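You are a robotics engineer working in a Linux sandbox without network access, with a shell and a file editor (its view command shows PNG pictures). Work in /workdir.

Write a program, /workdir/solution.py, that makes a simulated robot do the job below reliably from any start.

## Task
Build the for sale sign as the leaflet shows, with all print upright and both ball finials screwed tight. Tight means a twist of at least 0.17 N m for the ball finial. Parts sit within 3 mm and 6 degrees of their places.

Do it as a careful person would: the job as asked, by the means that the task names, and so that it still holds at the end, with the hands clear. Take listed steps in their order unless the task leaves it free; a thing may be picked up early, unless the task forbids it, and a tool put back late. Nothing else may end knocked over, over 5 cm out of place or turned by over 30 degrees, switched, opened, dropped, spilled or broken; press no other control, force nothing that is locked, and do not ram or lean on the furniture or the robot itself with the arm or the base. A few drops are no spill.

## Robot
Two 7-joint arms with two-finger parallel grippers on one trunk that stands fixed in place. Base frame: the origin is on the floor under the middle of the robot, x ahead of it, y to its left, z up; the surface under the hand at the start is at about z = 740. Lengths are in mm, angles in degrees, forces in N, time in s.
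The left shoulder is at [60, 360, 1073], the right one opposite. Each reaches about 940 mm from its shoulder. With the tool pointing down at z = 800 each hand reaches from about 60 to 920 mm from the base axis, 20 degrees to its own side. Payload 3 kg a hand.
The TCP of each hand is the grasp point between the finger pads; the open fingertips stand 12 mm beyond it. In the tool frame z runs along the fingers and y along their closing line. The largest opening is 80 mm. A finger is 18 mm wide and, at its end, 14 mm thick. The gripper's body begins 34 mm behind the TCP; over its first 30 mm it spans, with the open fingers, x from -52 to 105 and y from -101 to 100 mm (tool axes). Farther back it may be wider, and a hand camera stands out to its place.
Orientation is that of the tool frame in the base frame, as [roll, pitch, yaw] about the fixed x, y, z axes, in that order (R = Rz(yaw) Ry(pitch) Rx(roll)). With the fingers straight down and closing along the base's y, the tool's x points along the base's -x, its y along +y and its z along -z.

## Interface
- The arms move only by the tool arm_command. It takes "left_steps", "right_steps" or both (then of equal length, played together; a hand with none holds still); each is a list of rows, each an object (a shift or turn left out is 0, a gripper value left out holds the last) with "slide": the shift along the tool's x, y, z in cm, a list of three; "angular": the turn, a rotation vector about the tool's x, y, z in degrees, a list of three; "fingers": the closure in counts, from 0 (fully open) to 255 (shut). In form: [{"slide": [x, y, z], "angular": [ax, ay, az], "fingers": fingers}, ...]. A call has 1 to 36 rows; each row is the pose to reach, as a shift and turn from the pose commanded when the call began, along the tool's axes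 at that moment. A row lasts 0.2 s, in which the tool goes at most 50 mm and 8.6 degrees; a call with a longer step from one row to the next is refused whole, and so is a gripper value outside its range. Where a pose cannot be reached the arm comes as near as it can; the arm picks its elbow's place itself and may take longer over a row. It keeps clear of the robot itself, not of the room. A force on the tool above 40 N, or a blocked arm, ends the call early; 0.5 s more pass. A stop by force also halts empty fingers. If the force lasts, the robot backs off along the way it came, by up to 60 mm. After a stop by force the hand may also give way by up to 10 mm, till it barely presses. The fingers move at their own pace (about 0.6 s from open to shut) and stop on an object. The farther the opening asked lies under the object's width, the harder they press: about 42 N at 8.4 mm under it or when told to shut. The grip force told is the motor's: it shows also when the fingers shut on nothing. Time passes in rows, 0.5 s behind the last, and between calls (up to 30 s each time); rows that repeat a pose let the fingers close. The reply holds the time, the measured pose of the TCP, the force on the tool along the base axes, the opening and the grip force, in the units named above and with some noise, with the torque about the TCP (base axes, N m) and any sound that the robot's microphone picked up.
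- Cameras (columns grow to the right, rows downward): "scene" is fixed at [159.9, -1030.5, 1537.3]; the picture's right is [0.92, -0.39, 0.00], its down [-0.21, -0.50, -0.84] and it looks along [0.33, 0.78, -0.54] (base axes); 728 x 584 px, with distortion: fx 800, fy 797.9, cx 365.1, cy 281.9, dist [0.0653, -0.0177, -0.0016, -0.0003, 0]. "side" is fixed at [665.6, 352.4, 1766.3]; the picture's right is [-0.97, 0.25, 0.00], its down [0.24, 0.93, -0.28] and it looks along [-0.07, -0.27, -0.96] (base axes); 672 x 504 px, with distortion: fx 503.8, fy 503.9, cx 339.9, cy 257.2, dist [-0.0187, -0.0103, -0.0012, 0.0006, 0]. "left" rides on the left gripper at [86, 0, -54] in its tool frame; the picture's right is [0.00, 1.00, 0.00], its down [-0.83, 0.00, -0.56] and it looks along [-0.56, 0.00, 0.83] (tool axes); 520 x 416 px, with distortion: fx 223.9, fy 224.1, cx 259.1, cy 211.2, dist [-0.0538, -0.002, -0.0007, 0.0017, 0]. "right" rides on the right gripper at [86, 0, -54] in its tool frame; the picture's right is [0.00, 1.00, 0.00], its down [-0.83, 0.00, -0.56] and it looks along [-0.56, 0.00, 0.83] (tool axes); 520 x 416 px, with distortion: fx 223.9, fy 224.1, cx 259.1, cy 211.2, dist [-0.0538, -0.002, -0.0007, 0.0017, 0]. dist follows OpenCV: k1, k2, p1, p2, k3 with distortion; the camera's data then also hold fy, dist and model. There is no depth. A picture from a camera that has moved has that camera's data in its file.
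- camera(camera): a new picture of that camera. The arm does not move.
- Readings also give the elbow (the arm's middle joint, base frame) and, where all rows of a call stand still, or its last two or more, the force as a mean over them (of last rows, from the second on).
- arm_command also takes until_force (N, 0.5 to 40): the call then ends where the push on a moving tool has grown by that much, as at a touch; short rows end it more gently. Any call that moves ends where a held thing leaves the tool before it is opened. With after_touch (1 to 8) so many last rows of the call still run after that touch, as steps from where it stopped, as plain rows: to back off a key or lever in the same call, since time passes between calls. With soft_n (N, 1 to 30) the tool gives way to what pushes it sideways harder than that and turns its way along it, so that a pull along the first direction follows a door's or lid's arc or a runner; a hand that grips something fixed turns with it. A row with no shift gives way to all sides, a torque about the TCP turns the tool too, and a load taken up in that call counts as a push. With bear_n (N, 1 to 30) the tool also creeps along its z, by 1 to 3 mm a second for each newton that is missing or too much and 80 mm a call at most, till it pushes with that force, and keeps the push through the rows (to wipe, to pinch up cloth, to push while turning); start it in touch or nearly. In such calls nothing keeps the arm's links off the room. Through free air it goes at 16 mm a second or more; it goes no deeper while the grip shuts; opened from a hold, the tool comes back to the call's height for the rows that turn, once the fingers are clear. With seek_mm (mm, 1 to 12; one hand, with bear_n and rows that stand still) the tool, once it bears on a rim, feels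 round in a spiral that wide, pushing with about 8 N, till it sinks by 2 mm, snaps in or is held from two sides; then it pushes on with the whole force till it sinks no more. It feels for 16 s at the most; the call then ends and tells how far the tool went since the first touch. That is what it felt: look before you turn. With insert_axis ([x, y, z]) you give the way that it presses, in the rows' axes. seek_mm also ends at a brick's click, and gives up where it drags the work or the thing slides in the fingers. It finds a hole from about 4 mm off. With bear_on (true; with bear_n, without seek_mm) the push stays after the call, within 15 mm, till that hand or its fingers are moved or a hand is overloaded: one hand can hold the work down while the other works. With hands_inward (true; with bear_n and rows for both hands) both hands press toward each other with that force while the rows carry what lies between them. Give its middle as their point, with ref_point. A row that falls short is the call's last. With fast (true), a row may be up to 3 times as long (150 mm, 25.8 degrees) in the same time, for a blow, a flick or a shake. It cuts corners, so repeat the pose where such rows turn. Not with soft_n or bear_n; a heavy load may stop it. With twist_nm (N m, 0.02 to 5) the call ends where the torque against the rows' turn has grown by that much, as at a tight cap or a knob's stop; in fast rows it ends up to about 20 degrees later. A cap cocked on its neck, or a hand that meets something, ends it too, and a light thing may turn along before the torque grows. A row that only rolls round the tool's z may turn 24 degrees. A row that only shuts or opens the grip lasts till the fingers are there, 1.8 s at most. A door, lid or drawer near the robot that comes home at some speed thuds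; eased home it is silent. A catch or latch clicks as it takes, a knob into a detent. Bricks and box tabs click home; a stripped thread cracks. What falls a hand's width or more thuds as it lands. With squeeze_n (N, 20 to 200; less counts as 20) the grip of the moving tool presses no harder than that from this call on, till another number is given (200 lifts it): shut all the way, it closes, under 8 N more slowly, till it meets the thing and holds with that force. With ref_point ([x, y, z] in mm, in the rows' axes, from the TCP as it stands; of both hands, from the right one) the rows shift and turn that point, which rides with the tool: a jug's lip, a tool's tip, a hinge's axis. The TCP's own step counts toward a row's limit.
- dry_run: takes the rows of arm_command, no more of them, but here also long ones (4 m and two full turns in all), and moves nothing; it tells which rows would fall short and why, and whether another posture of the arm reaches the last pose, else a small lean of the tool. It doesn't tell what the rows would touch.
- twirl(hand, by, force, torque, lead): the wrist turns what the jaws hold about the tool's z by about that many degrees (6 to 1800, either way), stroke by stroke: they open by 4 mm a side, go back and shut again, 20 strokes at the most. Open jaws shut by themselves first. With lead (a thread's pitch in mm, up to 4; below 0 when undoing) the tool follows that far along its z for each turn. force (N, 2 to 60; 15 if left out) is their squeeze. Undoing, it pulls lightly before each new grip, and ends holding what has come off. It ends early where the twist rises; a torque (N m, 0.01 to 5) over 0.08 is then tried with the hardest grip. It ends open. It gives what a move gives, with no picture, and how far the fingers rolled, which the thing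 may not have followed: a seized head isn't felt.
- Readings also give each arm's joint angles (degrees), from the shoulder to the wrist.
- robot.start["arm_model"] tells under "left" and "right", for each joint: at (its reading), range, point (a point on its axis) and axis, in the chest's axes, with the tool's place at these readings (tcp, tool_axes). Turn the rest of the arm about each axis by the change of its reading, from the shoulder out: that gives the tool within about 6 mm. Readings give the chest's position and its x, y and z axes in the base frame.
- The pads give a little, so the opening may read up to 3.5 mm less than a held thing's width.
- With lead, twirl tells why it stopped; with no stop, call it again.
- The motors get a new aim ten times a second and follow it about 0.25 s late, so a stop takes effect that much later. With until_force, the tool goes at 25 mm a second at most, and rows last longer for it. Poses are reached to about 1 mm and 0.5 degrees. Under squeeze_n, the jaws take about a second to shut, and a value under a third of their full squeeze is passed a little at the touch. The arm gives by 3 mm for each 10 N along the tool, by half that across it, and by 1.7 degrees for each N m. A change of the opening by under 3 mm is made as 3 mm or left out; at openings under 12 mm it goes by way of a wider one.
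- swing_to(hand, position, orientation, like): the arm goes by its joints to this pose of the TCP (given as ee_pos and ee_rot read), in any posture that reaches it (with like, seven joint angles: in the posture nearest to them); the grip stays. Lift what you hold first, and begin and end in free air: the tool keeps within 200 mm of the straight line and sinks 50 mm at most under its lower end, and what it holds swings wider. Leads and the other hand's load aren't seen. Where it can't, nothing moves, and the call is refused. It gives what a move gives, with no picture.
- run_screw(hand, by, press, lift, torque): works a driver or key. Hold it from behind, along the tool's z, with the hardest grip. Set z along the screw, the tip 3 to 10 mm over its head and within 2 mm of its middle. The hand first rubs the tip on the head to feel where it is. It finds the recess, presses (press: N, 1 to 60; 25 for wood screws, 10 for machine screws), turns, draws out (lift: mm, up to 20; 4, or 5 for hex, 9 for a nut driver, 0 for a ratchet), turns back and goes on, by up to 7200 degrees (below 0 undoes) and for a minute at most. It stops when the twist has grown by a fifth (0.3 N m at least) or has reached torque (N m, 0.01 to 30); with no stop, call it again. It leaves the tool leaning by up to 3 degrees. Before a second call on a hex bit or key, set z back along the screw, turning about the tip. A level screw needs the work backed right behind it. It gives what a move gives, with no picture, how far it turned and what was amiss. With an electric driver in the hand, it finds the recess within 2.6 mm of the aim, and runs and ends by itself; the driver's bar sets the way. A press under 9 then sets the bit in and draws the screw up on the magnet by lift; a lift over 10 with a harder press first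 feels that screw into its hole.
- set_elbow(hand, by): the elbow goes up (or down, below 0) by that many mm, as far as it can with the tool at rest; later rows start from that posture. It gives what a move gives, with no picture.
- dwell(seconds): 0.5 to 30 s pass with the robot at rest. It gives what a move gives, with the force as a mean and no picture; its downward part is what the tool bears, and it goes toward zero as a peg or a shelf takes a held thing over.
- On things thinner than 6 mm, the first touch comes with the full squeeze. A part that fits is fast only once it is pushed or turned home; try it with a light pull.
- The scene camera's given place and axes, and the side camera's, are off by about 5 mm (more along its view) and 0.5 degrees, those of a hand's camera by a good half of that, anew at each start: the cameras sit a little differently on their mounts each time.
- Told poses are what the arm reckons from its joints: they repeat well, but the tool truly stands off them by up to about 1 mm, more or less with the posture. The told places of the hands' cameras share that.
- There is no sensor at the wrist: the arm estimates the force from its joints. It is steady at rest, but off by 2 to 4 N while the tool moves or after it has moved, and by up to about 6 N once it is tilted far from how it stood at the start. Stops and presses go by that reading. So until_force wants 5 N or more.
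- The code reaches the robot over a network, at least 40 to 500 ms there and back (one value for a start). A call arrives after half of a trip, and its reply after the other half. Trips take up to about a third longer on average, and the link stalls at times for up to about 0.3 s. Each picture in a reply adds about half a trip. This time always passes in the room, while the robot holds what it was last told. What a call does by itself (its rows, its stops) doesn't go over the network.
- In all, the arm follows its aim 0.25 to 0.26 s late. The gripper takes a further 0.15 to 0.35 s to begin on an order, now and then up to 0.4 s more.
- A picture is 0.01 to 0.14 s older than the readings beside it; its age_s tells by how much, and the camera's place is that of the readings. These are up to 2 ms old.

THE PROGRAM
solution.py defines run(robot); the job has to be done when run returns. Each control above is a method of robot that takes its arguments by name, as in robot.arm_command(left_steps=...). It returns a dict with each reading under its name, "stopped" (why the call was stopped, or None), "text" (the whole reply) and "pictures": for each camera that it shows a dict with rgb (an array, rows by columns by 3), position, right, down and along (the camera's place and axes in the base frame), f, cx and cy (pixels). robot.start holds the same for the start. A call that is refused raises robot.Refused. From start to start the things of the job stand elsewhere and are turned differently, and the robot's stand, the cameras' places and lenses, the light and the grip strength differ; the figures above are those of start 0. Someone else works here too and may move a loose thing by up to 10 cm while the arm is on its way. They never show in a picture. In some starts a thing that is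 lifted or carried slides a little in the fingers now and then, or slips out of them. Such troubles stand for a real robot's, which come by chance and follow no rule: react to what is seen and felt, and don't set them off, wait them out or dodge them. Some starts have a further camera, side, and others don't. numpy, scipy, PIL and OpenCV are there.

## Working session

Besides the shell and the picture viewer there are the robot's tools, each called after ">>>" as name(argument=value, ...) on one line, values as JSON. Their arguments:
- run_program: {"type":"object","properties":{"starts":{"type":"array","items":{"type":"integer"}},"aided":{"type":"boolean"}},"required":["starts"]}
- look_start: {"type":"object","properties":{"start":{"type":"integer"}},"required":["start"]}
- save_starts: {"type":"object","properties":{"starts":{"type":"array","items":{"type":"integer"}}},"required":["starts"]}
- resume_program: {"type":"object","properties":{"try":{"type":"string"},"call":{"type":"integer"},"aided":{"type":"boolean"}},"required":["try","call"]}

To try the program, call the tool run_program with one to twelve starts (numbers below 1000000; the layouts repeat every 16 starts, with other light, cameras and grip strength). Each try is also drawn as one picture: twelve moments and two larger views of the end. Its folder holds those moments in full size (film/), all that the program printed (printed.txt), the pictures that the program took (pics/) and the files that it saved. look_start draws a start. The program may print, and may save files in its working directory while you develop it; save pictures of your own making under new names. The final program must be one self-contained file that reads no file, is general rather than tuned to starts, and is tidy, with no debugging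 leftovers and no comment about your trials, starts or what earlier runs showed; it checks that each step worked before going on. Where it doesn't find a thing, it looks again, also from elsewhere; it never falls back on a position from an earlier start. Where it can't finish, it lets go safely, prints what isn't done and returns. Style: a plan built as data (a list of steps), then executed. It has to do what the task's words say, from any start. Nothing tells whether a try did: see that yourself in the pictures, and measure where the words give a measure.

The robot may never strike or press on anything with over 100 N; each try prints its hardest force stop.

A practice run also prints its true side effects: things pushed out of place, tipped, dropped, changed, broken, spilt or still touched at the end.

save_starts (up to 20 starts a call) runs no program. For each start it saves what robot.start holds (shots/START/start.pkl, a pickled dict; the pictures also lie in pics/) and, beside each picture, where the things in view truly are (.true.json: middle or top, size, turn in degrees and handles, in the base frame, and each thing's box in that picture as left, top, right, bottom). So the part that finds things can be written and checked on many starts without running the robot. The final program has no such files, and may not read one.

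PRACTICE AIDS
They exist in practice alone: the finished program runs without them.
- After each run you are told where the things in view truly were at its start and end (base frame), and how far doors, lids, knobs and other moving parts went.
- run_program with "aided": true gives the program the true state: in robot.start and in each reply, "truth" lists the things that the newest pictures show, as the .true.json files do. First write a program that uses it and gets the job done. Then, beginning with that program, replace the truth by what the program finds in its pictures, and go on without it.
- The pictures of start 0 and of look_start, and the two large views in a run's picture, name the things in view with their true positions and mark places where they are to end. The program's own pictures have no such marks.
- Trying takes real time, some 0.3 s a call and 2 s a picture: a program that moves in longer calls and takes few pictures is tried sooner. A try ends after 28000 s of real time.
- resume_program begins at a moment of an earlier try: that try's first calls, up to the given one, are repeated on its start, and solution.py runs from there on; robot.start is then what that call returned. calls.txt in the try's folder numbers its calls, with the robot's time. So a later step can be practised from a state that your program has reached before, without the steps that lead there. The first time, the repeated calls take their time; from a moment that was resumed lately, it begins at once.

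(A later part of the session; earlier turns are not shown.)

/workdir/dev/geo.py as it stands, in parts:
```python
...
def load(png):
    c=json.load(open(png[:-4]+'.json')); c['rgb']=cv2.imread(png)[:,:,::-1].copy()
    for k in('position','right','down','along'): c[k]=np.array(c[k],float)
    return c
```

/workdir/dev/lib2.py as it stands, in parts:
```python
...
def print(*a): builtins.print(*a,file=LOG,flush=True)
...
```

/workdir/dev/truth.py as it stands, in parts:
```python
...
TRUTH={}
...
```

```bash
cd /workdir && cat src/a_head.py src/b_kin.py && ls -la . dev runs shots | head -120
```

```text
"""Builds the for sale sign of the leaflet with two arms and their hand cameras.

Lengths are in mm and angles in degrees. A pose is a 4 x 4 matrix.
"""
import itertools
from collections import namedtuple

import cv2
import numpy as np
from scipy import ndimage
from scipy.spatial.transform import Rotation

UP = np.array([0.0, 0.0, 1.0])
TABLE = 740.0


class Trouble(Exception):
    """A step did not work out."""


# ---------------------------------------------------------------- poses

def turn(axis, angle):
    """Rotation matrices about x, y or z for an angle or an array of angles."""
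    angle = np.radians(angle)
    k = "xyz".index(axis)
    i, j = (k + 1) % 3, (k + 2) % 3
    rot = np.zeros(np.shape(angle) + (3, 3))
    rot[..., k, k] = 1
    rot[..., i, i] = rot[..., j, j] = np.cos(angle)
    rot[..., j, i] = np.sin(angle)
    rot[..., i, j] = -np.sin(angle)
    return rot


def pose(at=(0, 0, 0), rot=np.eye(3)):
    at = np.asarray(at, float)
    out = np.zeros(np.broadcast_shapes(at.shape[:-1], rot.shape[:-2]) + (4, 4))
    out[..., :3, :3], out[..., :3, 3], out[..., 3, 3] = rot, at, 1
    return out


def flat(x, y, z, yaw=0.0):
    return pose((x, y, z), turn("z", yaw))


def moved(frame, shift):
    return pose(shift) @ frame


def carry(frame, points):
    return np.asarray(points, float) @ frame[:3, :3].T + frame[:3, 3]


def rotvec(rot):
    return Rotation.from_matrix(rot).as_rotvec(degrees=True)


def spun(vector):
    return Rotation.from_rotvec(vector, degrees=True).as_matrix()


def yaw_of(frame):
    return np.degrees(np.arctan2(frame[1, 0], frame[0, 0]))


def wrapped(angle):
    return (angle + 180.0) % 360.0 - 180.0


def unit(vector):
    return vector / np.maximum(np.linalg.norm(vector, axis=-1, keepdims=True), 1e-9)


def between(a, b, part):
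    """The pose that lies this part of the way from a to b."""
    rot = a[:3, :3] @ spun(part * rotvec(a[:3, :3].T @ b[:3, :3]))
    return pose(a[:3, 3] + part * (b[:3, 3] - a[:3, 3]), rot)


def apart(a, b):
    """Distance and angle between two poses."""
    return np.linalg.norm(a[:3, 3] - b[:3, 3]), np.linalg.norm(rotvec(a[:3, :3].T @ b[:3, :3]))


def pointing(yaw, lean=0.0):
    """Tool pointing down, camera looking along yaw, the fingers leaning that way by lean."""
    return turn("z", yaw) @ turn("y", 180.0 - np.asarray(lean, float))


inv = np.linalg.inv


# ---------------------------------------------------------------- kinematics

UPPER_ARM = np.array([82.5, 0.0, 316.0])
FOREARM = np.array([-82.5, 0.0, 384.0])
WRIST = np.array([-88.0, 0.0, 207.1])
STRAIGHT_ELBOW = 26.76


class Chain:
    """Forward and closed-form inverse kinematics of one arm, in its joint readings."""

    def __init__(self, start, side):
        model = start["arm_model"][side]
        self.shoulder = np.array(start["chest position"]) + model["point"][0]
        way = np.sign(model["axis"][0][2])
        self.sign = np.array([way, 1, way, 1, way, 1, way])
        self.low, self.high = np.array(model["range"], float).T

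    def frames(self, joints):
        """Poses of the elbow, the forearm's end, the wrist and the tool."""
        q = np.moveaxis(np.asarray(joints) * self.sign, -1, 0)
        upper = turn("z", q[0]) @ turn("y", q[1]) @ turn("z", q[2])
        lower = upper @ turn("y", q[3])
        fore = lower @ turn("z", q[4])
        wrist = fore @ turn("y", q[5])
        elbow_at = self.shoulder + upper @ UPPER_ARM
        wrist_at = elbow_at + lower @ FOREARM
        tool = pose(wrist_at + wrist @ WRIST, wrist @ turn("z", q[6]))
        return pose(elbow_at, lower), pose(wrist_at, fore), pose(wrist_at, wrist), tool

    def slack(self, tools):
        """How many mm of stretch the arm has to spare at these tool poses."""
        way = tools[..., :3, 3] - WRIST[2] * tools[..., :3, 2] - self.shoulder
        along = (way * tools[..., :3, 2]).sum(-1)
        across = np.sqrt(np.maximum((way * way).sum(-1) - along ** 2, 0)) + WRIST[0]
        return np.linalg.norm(UPPER_ARM) + np.linalg.norm(FOREARM) - np.hypot(along, across)

    def solve(self, tools, near=None):
        """The easiest posture for each tool pose and its strain (inf where there is none)."""
        rolls = np.arange(self.low[6] + 4, self.high[6] - 3, 3.0)
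        back = turn("z", -rolls * self.sign[6])
        offset = np.einsum("nij,kj->nki", tools[:, :3, :3], back @ WRIST)
        way = tools[:, None, :3, 3] - offset - self.shoulder
        a, b = np.linalg.norm(UPPER_ARM), np.linalg.norm(FOREARM)
        bend = ((way * way).sum(-1) - a * a - b * b) / (2 * a * b)
        n, k = np.nonzero(abs(bend) < 1)
        q4 = STRAIGHT_ELBOW + np.degrees(np.arccos(bend[n, k]))
        wrist = tools[n, :3, :3] @ back[k]
        seen = np.einsum("nji,nj->ni", wrist, way[n, k])
        span = turn("y", -q4) @ UPPER_ARM + FOREARM
        ok = abs(seen[:, 1]) < abs(span[:, 0])
        n, k, q4, wrist, seen, span = (np.concatenate([v[ok]] * 2) for v in (n, k, q4, wrist, seen, span))
        q5 = np.degrees(np.arcsin(-seen[:, 1] / span[:, 0]))
        q5[len(n) // 2:] = wrapped(180 - q5[len(n) // 2:])
        q6 = np.arctan2(span[:, 0] * np.cos(np.radians(q5)), span[:, 2]) - np.arctan2(seen[:, 0], seen[:, 2])
        q6 = wrapped(np.degrees(q6) - 70) + 70
        upper = wrist @ turn("y", -q6) @ turn("z", -q5) @ turn("y", -q4)
        lean = np.where(upper[:, 0, 2] < 0, -1.0, 1.0)
        q1 = np.degrees(np.arctan2(lean * upper[:, 1, 2], lean * upper[:, 0, 2]))
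        q2 = lean * np.degrees(np.arccos(np.clip(upper[:, 2, 2], -1, 1)))
        q3 = np.degrees(np.arctan2(lean * upper[:, 2, 1], -lean * upper[:, 2, 0]))
        q = np.stack([q1, q2, q3, q4, q5, q6, rolls[k] * self.sign[6]], -1) * self.sign
        room = np.minimum(q - self.low, self.high - q)
        swivel = np.degrees(np.arcsin(np.clip(upper[:, 2, 1], -1, 1)))
        strain = (swivel / 35) ** 2 + (q3 / 90) ** 2 + (q5 / 110) ** 2 + (np.maximum(0, 28 - room) ** 2).sum(1) / 150
        strain += (np.maximum(0, 50 - q4) / 12) ** 2
        strain[room.min(1) < 4] = np.inf
        rank = strain if near is None else strain * 0.2 + (((q - near[n]) / 15) ** 2).sum(1)
        order = np.argsort(-rank)
        joints, strains = np.zeros((len(tools), 7)), np.full(len(tools), np.inf)
        joints[n[order]], strains[n[order]] = q[order], strain[order]
        return joints, strains


.:
total 56
drwxr-xr-x  9 agent agent  4096 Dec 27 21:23 .
drwxr-xr-x 22 root  root   4096 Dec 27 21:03 ..
drwxr-xr-x  2 agent agent  4096 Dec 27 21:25 dev
drwxr-xr-x  2 agent agent  4096 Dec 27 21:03 pics
drwxr-xr-x 19 agent agent  4096 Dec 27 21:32 runs
drwxr-xr-x 18 agent agent  4096 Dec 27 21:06 shots
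-rw-r--r--  1 agent agent 10623 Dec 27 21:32 solution.py
drwxr-xr-x  2 agent agent  4096 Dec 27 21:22 src
drwxr-xr-x  3 agent agent  4096 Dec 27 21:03 start0
drwxr-xr-x  2 agent agent  4096 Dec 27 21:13 tmp

dev:
total 76
drwxr-xr-x 2 agent agent  4096 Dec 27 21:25 .
drwxr-xr-x 9 agent agent  4096 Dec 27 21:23 ..
-rw-r--r-- 1 agent agent  1098 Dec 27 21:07 geo.py
-rw-r--r-- 1 agent agent  1941 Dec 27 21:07 lib0.py
-rw-r--r-- 1 agent agent  8033 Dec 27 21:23 lib1.py
-rw-r--r-- 1 agent agent 10003 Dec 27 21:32 lib2.py
-rw-r--r-- 1 agent agent  2287 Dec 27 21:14 m1.py
-rw-r--r-- 1 agent agent  2607 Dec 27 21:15 m2.py
-rw-r--r-- 1 agent agent  1291 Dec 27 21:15 m3.py
-rw-r--r-- 1 agent agent   772 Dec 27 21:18 m4.py
-rw-r--r-- 1 agent agent  2156 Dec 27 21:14 meas.py
-rw-r--r-- 1 agent agent   647 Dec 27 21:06 sheet.py
-rw-r--r-- 1 agent agent   733 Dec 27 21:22 tk.py
-rw-r--r-- 1 agent agent   232 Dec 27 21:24 truth.py
-rw-r--r-- 1 agent agent   264 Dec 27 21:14 x0.npy
-rw-r--r-- 1 agent agent   752 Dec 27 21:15 x1.npy

runs:
total 76
drwxr-xr-x 19 agent agent 4096 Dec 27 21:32 .
drwxr-xr-x  9 agent agent 4096 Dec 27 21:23 ..
drwxr-xr-x  3 agent agent 4096 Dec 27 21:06 002_start1
drwxr-xr-x  4 agent agent 4096 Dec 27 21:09 003_start0
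drwxr-xr-x  4 agent agent 4096 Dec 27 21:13 004_start0
drwxr-xr-x  4 agent agent 4096 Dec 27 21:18 005_start0
drwxr-xr-x  4 agent agent 4096 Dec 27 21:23 006_start2
drwxr-xr-x  4 agent agent 4096 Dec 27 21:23 006_start5
drwxr-xr-x  4 agent agent 4096 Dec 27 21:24 007_start10
drwxr-xr-x  4 agent agent 4096 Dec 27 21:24 007_start13
drwxr-xr-x  4 agent agent 4096 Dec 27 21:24 007_start14
drwxr-xr-x  4 agent agent 4096 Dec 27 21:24 007_start2
drwxr-xr-x  4 agent agent 4096 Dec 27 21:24 007_start4
drwxr-xr-x  4 agent agent 4096 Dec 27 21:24 007_start5
drwxr-xr-x  4 agent agent 4096 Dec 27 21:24 007_start7
drwxr-xr-x  4 agent agent 4096 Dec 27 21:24 007_start8
drwxr-xr-x  4 agent agent 4096 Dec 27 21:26 008_start0
drwxr-xr-x  4 agent agent 4096 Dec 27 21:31 009_start0
drwxr-xr-x  4 agent agent 4096 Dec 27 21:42 010_start0

shots:
total 72
drwxr-xr-x 18 agent agent 4096 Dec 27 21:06 .
drwxr-xr-x  9 agent agent 4096 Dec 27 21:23 ..
drwxr-xr-x  3 agent agent 4096 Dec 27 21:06 0
drwxr-xr-x  3 agent agent 4096 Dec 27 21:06 1
drwxr-xr-x  3 agent agent 4096 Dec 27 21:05 10
drwxr-xr-x  3 agent agent 4096 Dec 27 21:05 11
drwxr-xr-x  3 agent agent 4096 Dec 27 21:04 12
drwxr-xr-x  3 agent agent 4096 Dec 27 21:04 13
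drwxr-xr-x  3 agent agent 4096 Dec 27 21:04 14
drwxr-xr-x  3 agent agent 4096 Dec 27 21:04 15
drwxr-xr-x  3 agent agent 4096 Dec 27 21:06 2
drwxr-xr-x  3 agent agent 4096 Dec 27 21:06 3
drwxr-xr-x  3 agent agent 4096 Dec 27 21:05 4
drwxr-xr-x  3 agent agent 4096 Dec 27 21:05 5
drwxr-xr-x  3 agent agent 4096 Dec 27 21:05 6
drwxr-xr-x  3 agent agent 4096 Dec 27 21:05 7
drwxr-xr-x  3 agent agent 4096 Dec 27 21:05 8
drwxr-xr-x  3 agent agent 4096 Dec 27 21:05 9
```

```bash
cd /workdir && cat dev/lib1.py | tail -n 120 && echo ------- && diff dev/lib1.py dev/lib2.py; cat dev/meas.py; cat dev/geo.py
```

```text
    """The pose that lies this part of the way from a to b."""
    rot = a[:3, :3] @ spun(part * rotvec(a[:3, :3].T @ b[:3, :3]))
    return pose(a[:3, 3] + part * (b[:3, 3] - a[:3, 3]), rot)


def apart(a, b):
    """Distance and angle between two poses."""
    return np.linalg.norm(a[:3, 3] - b[:3, 3]), np.linalg.norm(rotvec(a[:3, :3].T @ b[:3, :3]))


def pointing(yaw, lean=0.0):
    """Tool pointing down, camera looking along yaw, the fingers leaning that way by lean."""
    return turn("z", yaw) @ turn("y", 180.0 - np.asarray(lean, float))


inv = np.linalg.inv


# ---------------------------------------------------------------- kinematics

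UPPER_ARM = np.array([82.5, 0.0, 316.0])
FOREARM = np.array([-82.5, 0.0, 384.0])
WRIST = np.array([-88.0, 0.0, 207.1])
STRAIGHT_ELBOW = 26.76


class Chain:
    """Forward and closed-form inverse kinematics of one arm, in its joint readings."""

    def __init__(self, start, side):
        model = start["arm_model"][side]
        self.shoulder = np.array(start["chest position"]) + model["point"][0]
        way = np.sign(model["axis"][0][2])
        self.sign = np.array([way, 1, way, 1, way, 1, way])
        self.low, self.high = np.array(model["range"], float).T

    def frames(self, joints):
        """Poses of the elbow, the forearm's end, the wrist and the tool."""
        q = np.moveaxis(np.asarray(joints) * self.sign, -1, 0)
        upper = turn("z", q[0]) @ turn("y", q[1]) @ turn("z", q[2])
        lower = upper @ turn("y", q[3])
        fore = lower @ turn("z", q[4])
        wrist = fore @ turn("y", q[5])
        elbow_at = self.shoulder + upper @ UPPER_ARM
        wrist_at = elbow_at + lower @ FOREARM
        tool = pose(wrist_at + wrist @ WRIST, wrist @ turn("z", q[6]))
        return pose(elbow_at, lower), pose(wrist_at, fore), pose(wrist_at, wrist), tool

    def slack(self, tools):
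        """How many mm of stretch the arm has to spare at these tool poses."""
        way = tools[..., :3, 3] - WRIST[2] * tools[..., :3, 2] - self.shoulder
        along = (way * tools[..., :3, 2]).sum(-1)
        across = np.sqrt(np.maximum((way * way).sum(-1) - along ** 2, 0)) + WRIST[0]
        return np.linalg.norm(UPPER_ARM) + np.linalg.norm(FOREARM) - np.hypot(along, across)

    def solve(self, tools, near=None):
        """The easiest posture for each tool pose and its strain (inf where there is none)."""
        rolls = np.arange(self.low[6] + 4, self.high[6] - 3, 3.0)
        back = turn("z", -rolls * self.sign[6])
        offset = np.einsum("nij,kj->nki", tools[:, :3, :3], back @ WRIST)
        way = tools[:, None, :3, 3] - offset - self.shoulder
        a, b = np.linalg.norm(UPPER_ARM), np.linalg.norm(FOREARM)
        bend = ((way * way).sum(-1) - a * a - b * b) / (2 * a * b)
        n, k = np.nonzero(abs(bend) < 1)
        q4 = STRAIGHT_ELBOW + np.degrees(np.arccos(bend[n, k]))
        wrist = tools[n, :3, :3] @ back[k]
        seen = np.einsum("nji,nj->ni", wrist, way[n, k])
        span = turn("y", -q4) @ UPPER_ARM + FOREARM
        ok = abs(seen[:, 1]) < abs(span[:, 0])
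        n, k, q4, wrist, seen, span = (np.concatenate([v[ok]] * 2) for v in (n, k, q4, wrist, seen, span))
        q5 = np.degrees(np.arcsin(-seen[:, 1] / span[:, 0]))
        q5[len(n) // 2:] = wrapped(180 - q5[len(n) // 2:])
        q6 = np.arctan2(span[:, 0] * np.cos(np.radians(q5)), span[:, 2]) - np.arctan2(seen[:, 0], seen[:, 2])
        q6 = wrapped(np.degrees(q6) - 70) + 70
        upper = wrist @ turn("y", -q6) @ turn("z", -q5) @ turn("y", -q4)
        lean = np.where(upper[:, 0, 2] < 0, -1.0, 1.0)
        q1 = np.degrees(np.arctan2(lean * upper[:, 1, 2], lean * upper[:, 0, 2]))
        q2 = lean * np.degrees(np.arccos(np.clip(upper[:, 2, 2], -1, 1)))
        q3 = np.degrees(np.arctan2(lean * upper[:, 2, 1], -lean * upper[:, 2, 0]))
        q = np.stack([q1, q2, q3, q4, q5, q6, rolls[k] * self.sign[6]], -1) * self.sign
        room = np.minimum(q - self.low, self.high - q)
        swivel = np.degrees(np.arcsin(np.clip(upper[:, 2, 1], -1, 1)))
        strain = (swivel / 35) ** 2 + (q3 / 90) ** 2 + (q5 / 110) ** 2 + (np.maximum(0, 28 - room) ** 2).sum(1) / 150
        strain += (np.maximum(0, 50 - q4) / 12) ** 2
        strain[room.min(1) < 4] = np.inf
        rank = strain if near is None else strain * 0.2 + (((q - near[n]) / 15) ** 2).sum(1)
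        order = np.argsort(-rank)
        joints, strains = np.zeros((len(tools), 7)), np.full(len(tools), np.inf)
        joints[n[order]], strains[n[order]] = q[order], strain[order]
        return joints, strains


import pickle
class Arm:
    def __init__(s,robot,side):
        s.robot=robot;s.side=side;s.chain=Chain(robot.start,side);s.take(robot.start);s.aim=s.at.copy()
    def take(s,r):
        s.r=r;s.at=pose(r[s.side+'_ee_pos'],Rotation.from_euler('xyz',r[s.side+'_ee_rot'],degrees=True).as_matrix())
        s.f=np.array(r[s.side+'_wrist_force']);s.o=r[s.side+'_opening'];s.q=np.array(r[s.side+'_joint angles'])
    def rows(s,P,f=None,**kw):
        rows=[]
        for T in P:
            D=inv(s.aim)@T;d={'slide':(D[:3,3]/10).tolist(),'angular':rotvec(D[:3,:3]).tolist()}
            if f is not None:d['fingers']=f
            rows.append(d)
        r=s.robot.arm_command(**{s.side+'_steps':rows},**kw);s.take(r);s.aim=P[-1].copy()
        if r['stopped'] or any('reach' in k for k in r): print('STOP',r['stopped'],[(k,r[k]) for k in r if 'reach' in k]);s.aim=s.at.copy()
        return r
    def go(s,T,step=40,hold=0,**kw):
        d,a=apart(s.aim,T);n=max(1,int(np.ceil(max(d/step,a/8))))
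        return s.rows([between(s.aim,T,k/n) for k in range(1,n+1)]+[T]*hold,**kw)
    def swing(s,T):
        q,st=s.chain.solve(T[None])
        if not np.isfinite(st[0]): print('no ik');return None
        try: r=s.robot.swing_to(hand=s.side,position=T[:3,3].tolist(),orientation=Rotation.from_matrix(T[:3,:3]).as_euler('xyz',degrees=True).tolist(),like=q[0].tolist())
        except s.robot.Refused as e: print('refused',e);return None
        s.take(r);s.aim=T.copy();s.like=q[0]
        return r
    def look(s,tag=''):
        r=s.robot.camera(camera=s.side);c=r['pictures'][s.side];c.update(tool=s.at,side=s.side,tag=tag,opening=s.o,q=s.q,truth=r.get('truth'));return c
-------
171c171
<         s.robot=robot;s.side=side;s.chain=Chain(robot.start,side);s.take(robot.start);s.aim=s.at.copy()
---
>         s.robot=robot;s.side=side;s.chain=Chain({'arm_model':{k:{'point':[[60,360*g,0]],'axis':[[0,0,-g]],'range':[[-164.0, 164.0], [-99.0, 99.0], [-164.0, 164.0], [6.0, 174.0], [-164.0, 164.0], [-33.0, 179.0], [-209.0, 119.0]]} for k,g in(('left',1),('right',-1))},'chest position':[0,0,1073.2]},side);s.take(robot.start);s.aim=s.at.copy()
195a196,223
> np.set_printoptions(suppress=True,linewidth=200,precision=1)
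> B=flat(637.06,-2.15,740,-89.48)
> def brief(r):
>     skip=('left_','right_','chest','time','left joints','right joints')
>     return ' | '.join(l for l in r['text'].split('\n') if not l.startswith(skip))
> def show(a,tag,ref=None):
>     print(tag,round(a.r['time'],1),'err',(a.at-(a.aim if ref is None else ref))[:3,3],'rot',np.round(rotvec(a.at[:3,:3]@(a.aim if ref is None else ref)[:3,:3].T),1),'z',a.at[2,3],'F',a.f,'o',a.o,brief(a.r))
> def cnt(mm): return int(round(255*(1-mm/80)))
> def grip(a,mm,**kw): return a.rows([a.aim],f=cnt(mm),**kw)
> import builtins
> LOG=open('log.txt','w')
> def print(*a): builtins.print(*a,file=LOG,flush=True)
> def brief(r):
>     skip=('left_','right_','chest','time','left joints','right joints','stops so far')
>     return ' | '.join(l[:250] for l in r['text'].split('\n') if not l.startswith(skip))
> def pick(a,part,T,op,lift,tag):
>     a.swing(moved(T,[0,0,max(100,1020-T[2,3])]));grip(a,op);a.go(moved(T,[0,0,20]));a.go(T,step=8);grip(a,0);show(a,tag+' shut')
>     G=inv(part)@a.at
>     a.go(moved(T,[0,0,25]),step=8);a.go(moved(T,[0,0,lift]));show(a,tag+' lifted');return G
> def seek(a,mm=3,n=8):
>     r=a.rows([a.aim]*2,bear_n=n,seek_mm=mm,insert_axis=(-a.aim[2,:3]).tolist());a.aim=a.at.copy();return r
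> def put(a,P,depth,tag,op,low=0,off=(0,0)):
>     a.swing(moved(P,[0,0,max(depth+25,1000-P[2,3])]));a.go(moved(P,[*off,depth+4]));a.look()
>     for k in range(3):
>         a.go(moved(a.aim,[0,0,P[2,3]+low-(0 if low else 3)-a.aim[2,3]]),step=5,until_force=6);show(a,tag+' touch',P)
>         if a.at[2,3]-P[2,3]<low+2: break
>         seek(a);show(a,tag+' seek',P)
>     if op: grip(a,op);show(a,tag+' open',P);a.go(moved(a.aim,[0,0,max(60,1000-a.aim[2,3])]))
import numpy as np, cv2, pickle
from scipy.spatial.transform import Rotation as Rot
from scipy.optimize import least_squares
from scipy.ndimage import map_coordinates, gaussian_filter
def camera(c,m):
    R=np.array([c['right'],c['down'],c['along']],float); U,_,Vt=np.linalg.svd(R);R=U@Vt
    return np.array(c['position'])+R.T@m[3:], Rot.from_rotvec(np.radians(m[:3])).as_matrix()@R
def proj(c,m,P):
    o,R=camera(c,m);q=(P-o)@R.T;x=q[:,0]/q[:,2];y=q[:,1]/q[:,2];k1,k2,p1,p2,k3=c['dist'];r2=x*x+y*y;g=1+k1*r2+k2*r2*r2
    return np.c_[c['f']*(x*g+2*p1*x*y+p2*(r2+2*x*x))+c['cx'],c['fy']*(y*g+p1*(r2+2*y*y)+2*p2*x*y)+c['cy']]
def rect(cx,cy,w,h,z,n=14,e=.12):
    t=np.linspace(-.5+e,.5-e,n);P=[];T=[]
    for s in(-.5,.5):
        P+=[np.c_[cx+t*w,np.full(n,cy+s*h),np.full(n,z)],np.c_[np.full(n,cx+s*w),cy+t*h,np.full(n,z)]];T+=[np.tile([1.,0,0],(n,1)),np.tile([0,1.,0],(n,1))]
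    return np.vstack(P),np.vstack(T)
def grip_mask(c):
    m=np.zeros(c['rgb'].shape[:2],np.uint8)
    cv2.fillPoly(m,[np.array([(30,380),(55,340),(135,268),(182,268),(182,335),(125,380),(130,390),(390,390),(338,335),(338,268),(385,268),(465,340),(490,370),(520,365),(520,416),(0,416),(0,370)])],1);return m
def search(c,uv,n,rng,gam=1.0):
    if 'g' not in c: c['g']=(c['rgb']/255.)**gam;c['m']=grip_mask(c)
    s=np.arange(-rng-1,rng+1.01,.25);X=uv[:,None,:]+n[:,None,:]*s[None,:,None]
    pr=np.stack([map_coordinates(c['g'][...,k],[X[...,1],X[...,0]],order=3,mode='nearest') for k in range(3)],-1)
    g=np.linalg.norm(pr[:,4:]-pr[:,:-4],axis=2);s=s[2:-2];i=np.clip(g.argmax(1),1,g.shape[1]-2);r=np.arange(len(g))
    a,b,d=g[r,i-1],g[r,i],g[r,i+1];off=s[i]+.25*np.clip(.5*(a-d)/(a-2*b+d-1e-9),-1,1)
    h,w=c['m'].shape;ok=(uv[:,0]>4)&(uv[:,0]<w-5)&(uv[:,1]>4)&(uv[:,1]<h-5)
    ok&=c['m'][np.clip(uv[:,1],0,h-1).astype(int),np.clip(uv[:,0],0,w-1).astype(int)]==0
    return off,b,ok&(abs(off)<rng)
def rectify(c,m,org,ex,ey,w,h,res):
    u,v=np.meshgrid(np.arange(-w/2,w/2,res),np.arange(h/2,-h/2,-res));P=org+u.reshape(-1,1)*ex+v.reshape(-1,1)*ey
    uv=proj(c,m,P).reshape(*u.shape,2).astype(np.float32);return cv2.remap(c['rgb'],uv[...,0],uv[...,1],cv2.INTER_CUBIC)
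import numpy as np, cv2, pickle, json, glob
def KD(c):
    return np.array([[c['f'],0,c['cx']],[0,c.get('fy',c['f']),c['cy']],[0,0,1.]]), np.array(c.get('dist',[0]*5),float)
def camR(c): return np.array([c['right'],c['down'],c['along']],float)
def ray(c,uv):
    K,D=KD(c); p=cv2.undistortPoints(np.array(uv,float).reshape(-1,1,2),K,D).reshape(-1,2)
    d=np.c_[p,np.ones(len(p))]@camR(c); return d/np.linalg.norm(d,axis=1,keepdims=True)
def onz(c,uv,z):
    d=ray(c,uv); o=np.array(c['position'],float); return o+d*((z-o[2])/d[:,2])[:,None]
def proj(c,P):
    K,D=KD(c); q=(np.array(P,float).reshape(-1,3)-c['position'])@camR(c).T
    return cv2.projectPoints(q,np.zeros(3),np.zeros(3),K,D)[0].reshape(-1,2)
def tri(cs,uvs):
    A=np.zeros((3,3));b=np.zeros(3)
    for c,uv in zip(cs,uvs):
        d=ray(c,uv)[0];M=np.eye(3)-np.outer(d,d);A+=M;b+=M@np.array(c['position'],float)
    return np.linalg.solve(A,b)
def load(png):
    c=json.load(open(png[:-4]+'.json')); c['rgb']=cv2.imread(png)[:,:,::-1].copy()
    for k in('position','right','down','along'): c[k]=np.array(c[k],float)
    return c
```

View /workdir/start0/pics/000_scene.png

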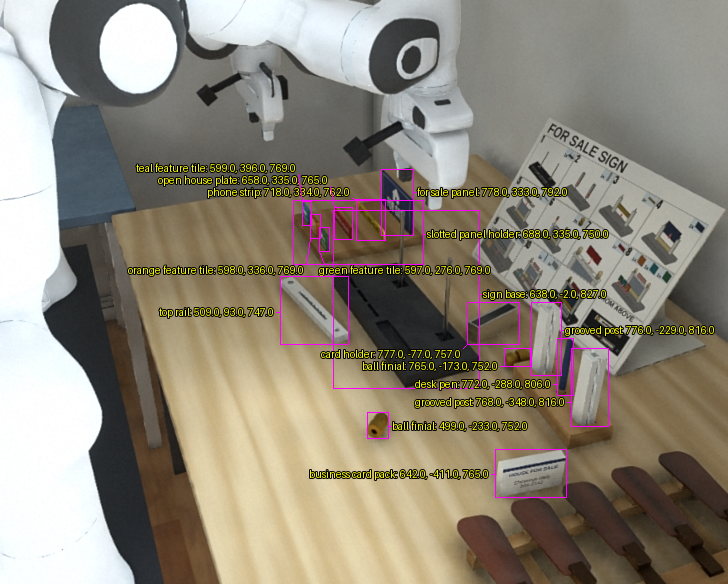

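```bash
cd /workdir && cat dev/sheet.py dev/truth.py; ls tmp pics | head -80; python3 -c "
import sys;sys.path.insert(0,'dev')
from truth import TRUTH
for L in range(16):
    print(L)
    for t in TRUTH[L]: print('   ',t)
    break
import pickle
s=pickle.load(open('runs/007_start5/survey.pkl','rb'))
for c in s: print(c['side'],c['tag'],c['tool'][:3,3].round(),list(c.keys()))
"; cat shots/0/pics/*scene.true.json | head -c 3000
```

```text
import pickle, cv2, numpy as np, json, glob
ims=[]
for s in range(16):
    d=pickle.load(open(f'shots/{s}/start.pkl','rb'))
    print(s, list(d['pictures']), d['left_ee_pos'], d['right_ee_pos'], d['chest position'], [ (k,v['rgb'].shape[:2],v['f']) for k,v in d['pictures'].items()], d['pictures']['scene']['position'], d['pictures'].get('side',{}).get('position'))
    im=d['pictures']['scene']['rgb'][:,:,::-1].copy()
    im=cv2.resize(im,(728,584))
    cv2.putText(im,str(s),(10,40),0,1.2,(0,0,255),3)
    ims.append(im)
for k in range(4):
    a=ims[4*k:4*k+4]
    cv2.imwrite(f'tmp/scene{k}.png',np.vstack([np.hstack(a[:2]),np.hstack(a[2:])]))
import json,glob
TRUTH={}
for s in range(16):
    T={}
    for f in glob.glob(f'/workdir/shots/{s}/pics/*.true.json'):
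        for t in json.load(open(f))['things']: T[(t['name'],tuple(t['centre']))]=t
    TRUTH[s]=list(T.values())
pics:

tmp:
a.png
b.png
scene0.png
scene1.png
scene2.png
scene3.png
0
    {'name': 'sign base', 'centre': [638.0, -2.0, 827.0], 'size': [320.0, 130.0, 174.0], 'yaw': -90.0, 'tilt': 0, 'foot_top_z': [740.0, 914.0], 'box': [-48, 180, 163, 324]}
    {'name': 'phone strip', 'centre': [718.0, 334.0, 762.0], 'size': [160.0, 4.0, 32.0], 'yaw': -91.0, 'tilt': 0, 'foot_top_z': [746.0, 778.0], 'box': [208, 254, 297, 264]}
    {'name': 'for sale panel', 'centre': [778.0, 333.0, 792.0], 'size': [160.0, 4.0, 92.0], 'yaw': -91.0, 'tilt': 0, 'foot_top_z': [746.0, 838.0], 'box': [205, 276, 298, 314]}
    {'name': 'open house plate', 'centre': [658.0, 335.0, 765.0], 'size': [100.0, 4.0, 38.0], 'yaw': -91.0, 'tilt': 0, 'foot_top_z': [746.0, 784.0], 'box': [222, 229, 284, 242]}
    {'name': 'green feature tile', 'centre': [597.0, 276.0, 769.0], 'size': [42.0, 6.0, 46.0], 'yaw': -91.0, 'tilt': 0, 'foot_top_z': [746.0, 792.0], 'box': [197, 198, 228, 214]}
    {'name': 'teal feature tile', 'centre': [599.0, 396.0, 769.0], 'size': [42.0, 6.0, 46.0], 'yaw': -91.0, 'tilt': 0, 'foot_top_z': [746.0, 792.0], 'box': [278, 199, 309, 216]}
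    {'name': 'orange feature tile', 'centre': [598.0, 336.0, 769.0], 'size': [42.0, 6.0, 46.0], 'yaw': -91.0, 'tilt': 0, 'foot_top_z': [746.0, 792.0], 'box': [238, 199, 267, 215]}
    {'name': 'grooved post', 'centre': [776.0, -229.0, 816.0], 'size': [24.0, 24.0, 133.0], 'yaw': -94.0, 'tilt': 0, 'foot_top_z': [750.0, 883.0], 'box': [-52, 263, 11, 328]}
    {'name': 'grooved post', 'centre': [768.0, -348.0, 816.0], 'size': [24.0, 24.0, 133.0], 'yaw': -94.0, 'tilt': 0, 'foot_top_z': [750.0, 883.0], 'box': [-52, 260, -31, 290]}
    {'name': 'top rail', 'centre': [509.0, 93.0, 747.0], 'size': [212.0, 26.0, 14.0], 'yaw': -81.0, 'tilt': 0, 'foot_top_z': [740.0, 754.0], 'box': [20, 120, 157, 166]}
    {'name': 'card holder', 'centre': [777.0, -77.0, 757.0], 'size': [99.0, 24.0, 34.0], 'yaw': 16.0, 'tilt': 0, 'foot_top_z': [740.0, 774.0], 'box': [34, 248, 83, 294]}
    {'name': 'business card pack', 'centre': [642.0, -411.0, 765.0], 'size': [89.0, 15.0, 51.0], 'yaw': -8.0, 'tilt': 0, 'foot_top_z': [740.0, 791.0]}
    {'name': 'desk pen', 'centre': [772.0, -288.0, 806.0], 'size': [11.0, 11.0, 120.0], 'yaw': -94.0, 'tilt': 0, 'foot_top_z': [746.0, 866.0], 'box': [-52, 264, -16, 306]}
    {'name': 'ball finial', 'centre': [499.0, -233.0, 752.0], 'size': [24.0, 24.0, 39.0], 'yaw': 46.0, 'tilt': 92, 'foot_top_z': [739.0, 765.0]}
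    {'name': 'ball finial', 'centre': [765.0, -173.0, 752.0], 'size': [24.0, 24.0, 39.0], 'yaw': 178.0, 'tilt': 92, 'foot_top_z': [739.0, 765.0], 'box': [14, 256, 32, 275]}
    {'name': 'slotted panel holder', 'centre': [688.0, 335.0, 750.0], 'size': [185.0, 220.0, 20.0], 'yaw': -91.0, 'tilt': 0, 'foot_top_z': [740.0, 760.0], 'box': [192, 183, 315, 284]}
right survey [ 440. -420. 1110.] ['position', 'right', 'down', 'along', 'f', 'cx', 'cy', 'fy', 'dist', 'model', 'age_s', 'rgb', 'tool', 'side', 'tag', 'opening', 'q', 'truth']
right survey [ 660. -430. 1110.] ['position', 'right', 'down', 'along', 'f', 'cx', 'cy', 'fy', 'dist', 'model', 'age_s', 'rgb', 'tool', 'side', 'tag', 'opening', 'q', 'truth']
right survey [ 661. -171. 1110.] ['position', 'right', 'down', 'along', 'f', 'cx', 'cy', 'fy', 'dist', 'model', 'age_s', 'rgb', 'tool', 'side', 'tag', 'opening', 'q', 'truth']
right survey [ 440. -100. 1110.] ['position', 'right', 'down', 'along', 'f', 'cx', 'cy', 'fy', 'dist', 'model', 'age_s', 'rgb', 'tool', 'side', 'tag', 'opening', 'q', 'truth']
right base [701. -96. 983.] ['position', 'right', 'down', 'along', 'f', 'cx', 'cy', 'fy', 'dist', 'model', 'age_s', 'rgb', 'tool', 'side', 'tag', 'opening', 'q', 'truth']
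right base [ 800. -196.  983.] ['position', 'right', 'down', 'along', 'f', 'cx', 'cy', 'fy', 'dist', 'model', 'age_s', 'rgb', 'tool', 'side', 'tag', 'opening', 'q', 'truth']
right base [ 839.  -96. 1002.] ['position', 'right', 'down', 'along', 'f', 'cx', 'cy', 'fy', 'dist', 'model', 'age_s', 'rgb', 'tool', 'side', 'tag', 'opening', 'q', 'truth']
left survey [ 440.  420. 1111.] ['position', 'right', 'down', 'along', 'f', 'cx', 'cy', 'fy', 'dist', 'model', 'age_s', 'rgb', 'tool', 'side', 'tag', 'opening', 'q', 'truth']
left survey [ 660.  430. 1110.] ['position', 'right', 'down', 'along', 'f', 'cx', 'cy', 'fy', 'dist', 'model', 'age_s', 'rgb', 'tool', 'side', 'tag', 'opening', 'q', 'truth']
left survey [ 660.  172. 1110.] ['position', 'right', 'down', 'along', 'f', 'cx', 'cy', 'fy', 'dist', 'model', 'age_s', 'rgb', 'tool', 'side', 'tag', 'opening', 'q', 'truth']
left survey [ 441.  100. 1110.] ['position', 'right', 'down', 'along', 'f', 'cx', 'cy', 'fy', 'dist', 'model', 'age_s', 'rgb', 'tool', 'side', 'tag', 'opening', 'q', 'truth']
left base [701. -96. 983.] ['position', 'right', 'down', 'along', 'f', 'cx', 'cy', 'fy', 'dist', 'model', 'age_s', 'rgb', 'tool', 'side', 'tag', 'opening', 'q', 'truth']
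left base [800.  39. 963.] ['position', 'right', 'down', 'along', 'f', 'cx', 'cy', 'fy', 'dist', 'model', 'age_s', 'rgb', 'tool', 'side', 'tag', 'opening', 'q', 'truth']
{"time_s": 0.0, "things": [{"name": "sign base", "centre": [638.0, -2.0, 827.0], "size": [320.0, 130.0, 174.0], "yaw": -90.0, "tilt": 0, "foot_top_z": [740.0, 914.0], "box": [333, 210, 479, 388]}, {"name": "phone strip", "centre": [718.0, 334.0, 762.0], "size": [160.0, 4.0, 32.0], "yaw": -91.0, "tilt": 0, "foot_top_z": [746.0, 778.0], "box": [356, 199, 385, 240]}, {"name": "for sale panel", "centre": [778.0, 333.0, 792.0], "size": [160.0, 4.0, 92.0], "yaw": -91.0, "tilt": 0, "foot_top_z": [746.0, 838.0], "box": [381, 169, 413, 235]}, {"name": "open house plate", "centre": [658.0, 335.0, 765.0], "size": [100.0, 4.0, 38.0], "yaw": -91.0, "tilt": 0, "foot_top_z": [746.0, 784.0], "box": [334, 207, 352, 239]}, {"name": "green feature tile", "centre": [597.0, 276.0, 769.0], "size": [42.0, 6.0, 46.0], "yaw": -91.0, "tilt": 0, "foot_top_z": [746.0, 792.0], "box": [319, 227, 329, 251]}, {"name": "teal feature tile", "centre": [599.0, 396.0, 769.0], "size": [42.0, 6.0, 46.0], "yaw": -91.0, "tilt": 0, "foot_top_z": [746.0, 792.0], "box": [302, 201, 311, 225]}, {"name": "orange feature tile", "centre": [598.0, 336.0, 769.0], "size": [42.0, 6.0, 46.0], "yaw": -91.0, "tilt": 0, "foot_top_z": [746.0, 792.0], "box": [310, 214, 320, 238]}, {"name": "grooved post", "centre": [776.0, -229.0, 816.0], "size": [24.0, 24.0, 133.0], "yaw": -94.0, "tilt": 0, "foot_top_z": [750.0, 883.0], "box": [531, 302, 561, 375]}, {"name": "grooved post", "centre": [768.0, -348.0, 816.0], "size": [24.0, 24.0, 133.0], "yaw": -94.0, "tilt": 0, "foot_top_z": [750.0, 883.0], "box": [571, 348, 608, 426]}, {"name": "top rail", "centre": [509.0, 93.0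, 747.0], "size": [212.0, 26.0, 14.0], "yaw": -81.0, "tilt": 0, "foot_top_z": [740.0, 754.0], "box": [280, 276, 348, 344]}, {"name": "card holder", "centre": [777.0, -77.0, 757.0], "size": [99.0, 24.0, 34.0], "yaw": 16.0, "tilt": 0, "foot_top_z": [740.0, 774.0], "box": [467, 302, 519, 344]}, {"name": "business card pack", "centre": [642.0, -411.0, 765.0], "size": [89.0, 15.0, 51.0], "yaw": -8.0, "tilt": 0, "foot_top_z": [740.0, 791.0], "box": [495, 449, 566, 497]}, {"name": "desk pen", "centre": [772.0, -288.0, 806.0], "size": [11.0, 11.0, 120.0], "yaw": -94.0, "tilt": 0, "foot_top_z": [746.0, 866.0], "box": [557, 338, 573, 395]}, {"name": "ball finial", "centre": [499.0, -233.0, 752.0], "size": [24.0, 24.0, 39.0], "yaw": 46.0, "tilt": 92, "foot_top_z": [739.0, 765.0], "box": [367, 412, 388, 438]}, {"name": "ball finial", "centre": [765.0, -173.0, 752.0], "size": [24.0, 24.0, 39.0], "yaw": 178.0, "tilt": 92, "foot_top_z": [739.0, 765.0], "box": [504, 348, 530, 366]}, {"name": "slotted panel holder", "centre": [688.0, 335.0, 750.0], "size": [185.0, 220.0, 20.0], "yaw": -91.0, "tilt": 0, "foot_top_z": [740.0, 760.0], "box": [293, 200, 423, 264]}]}
```

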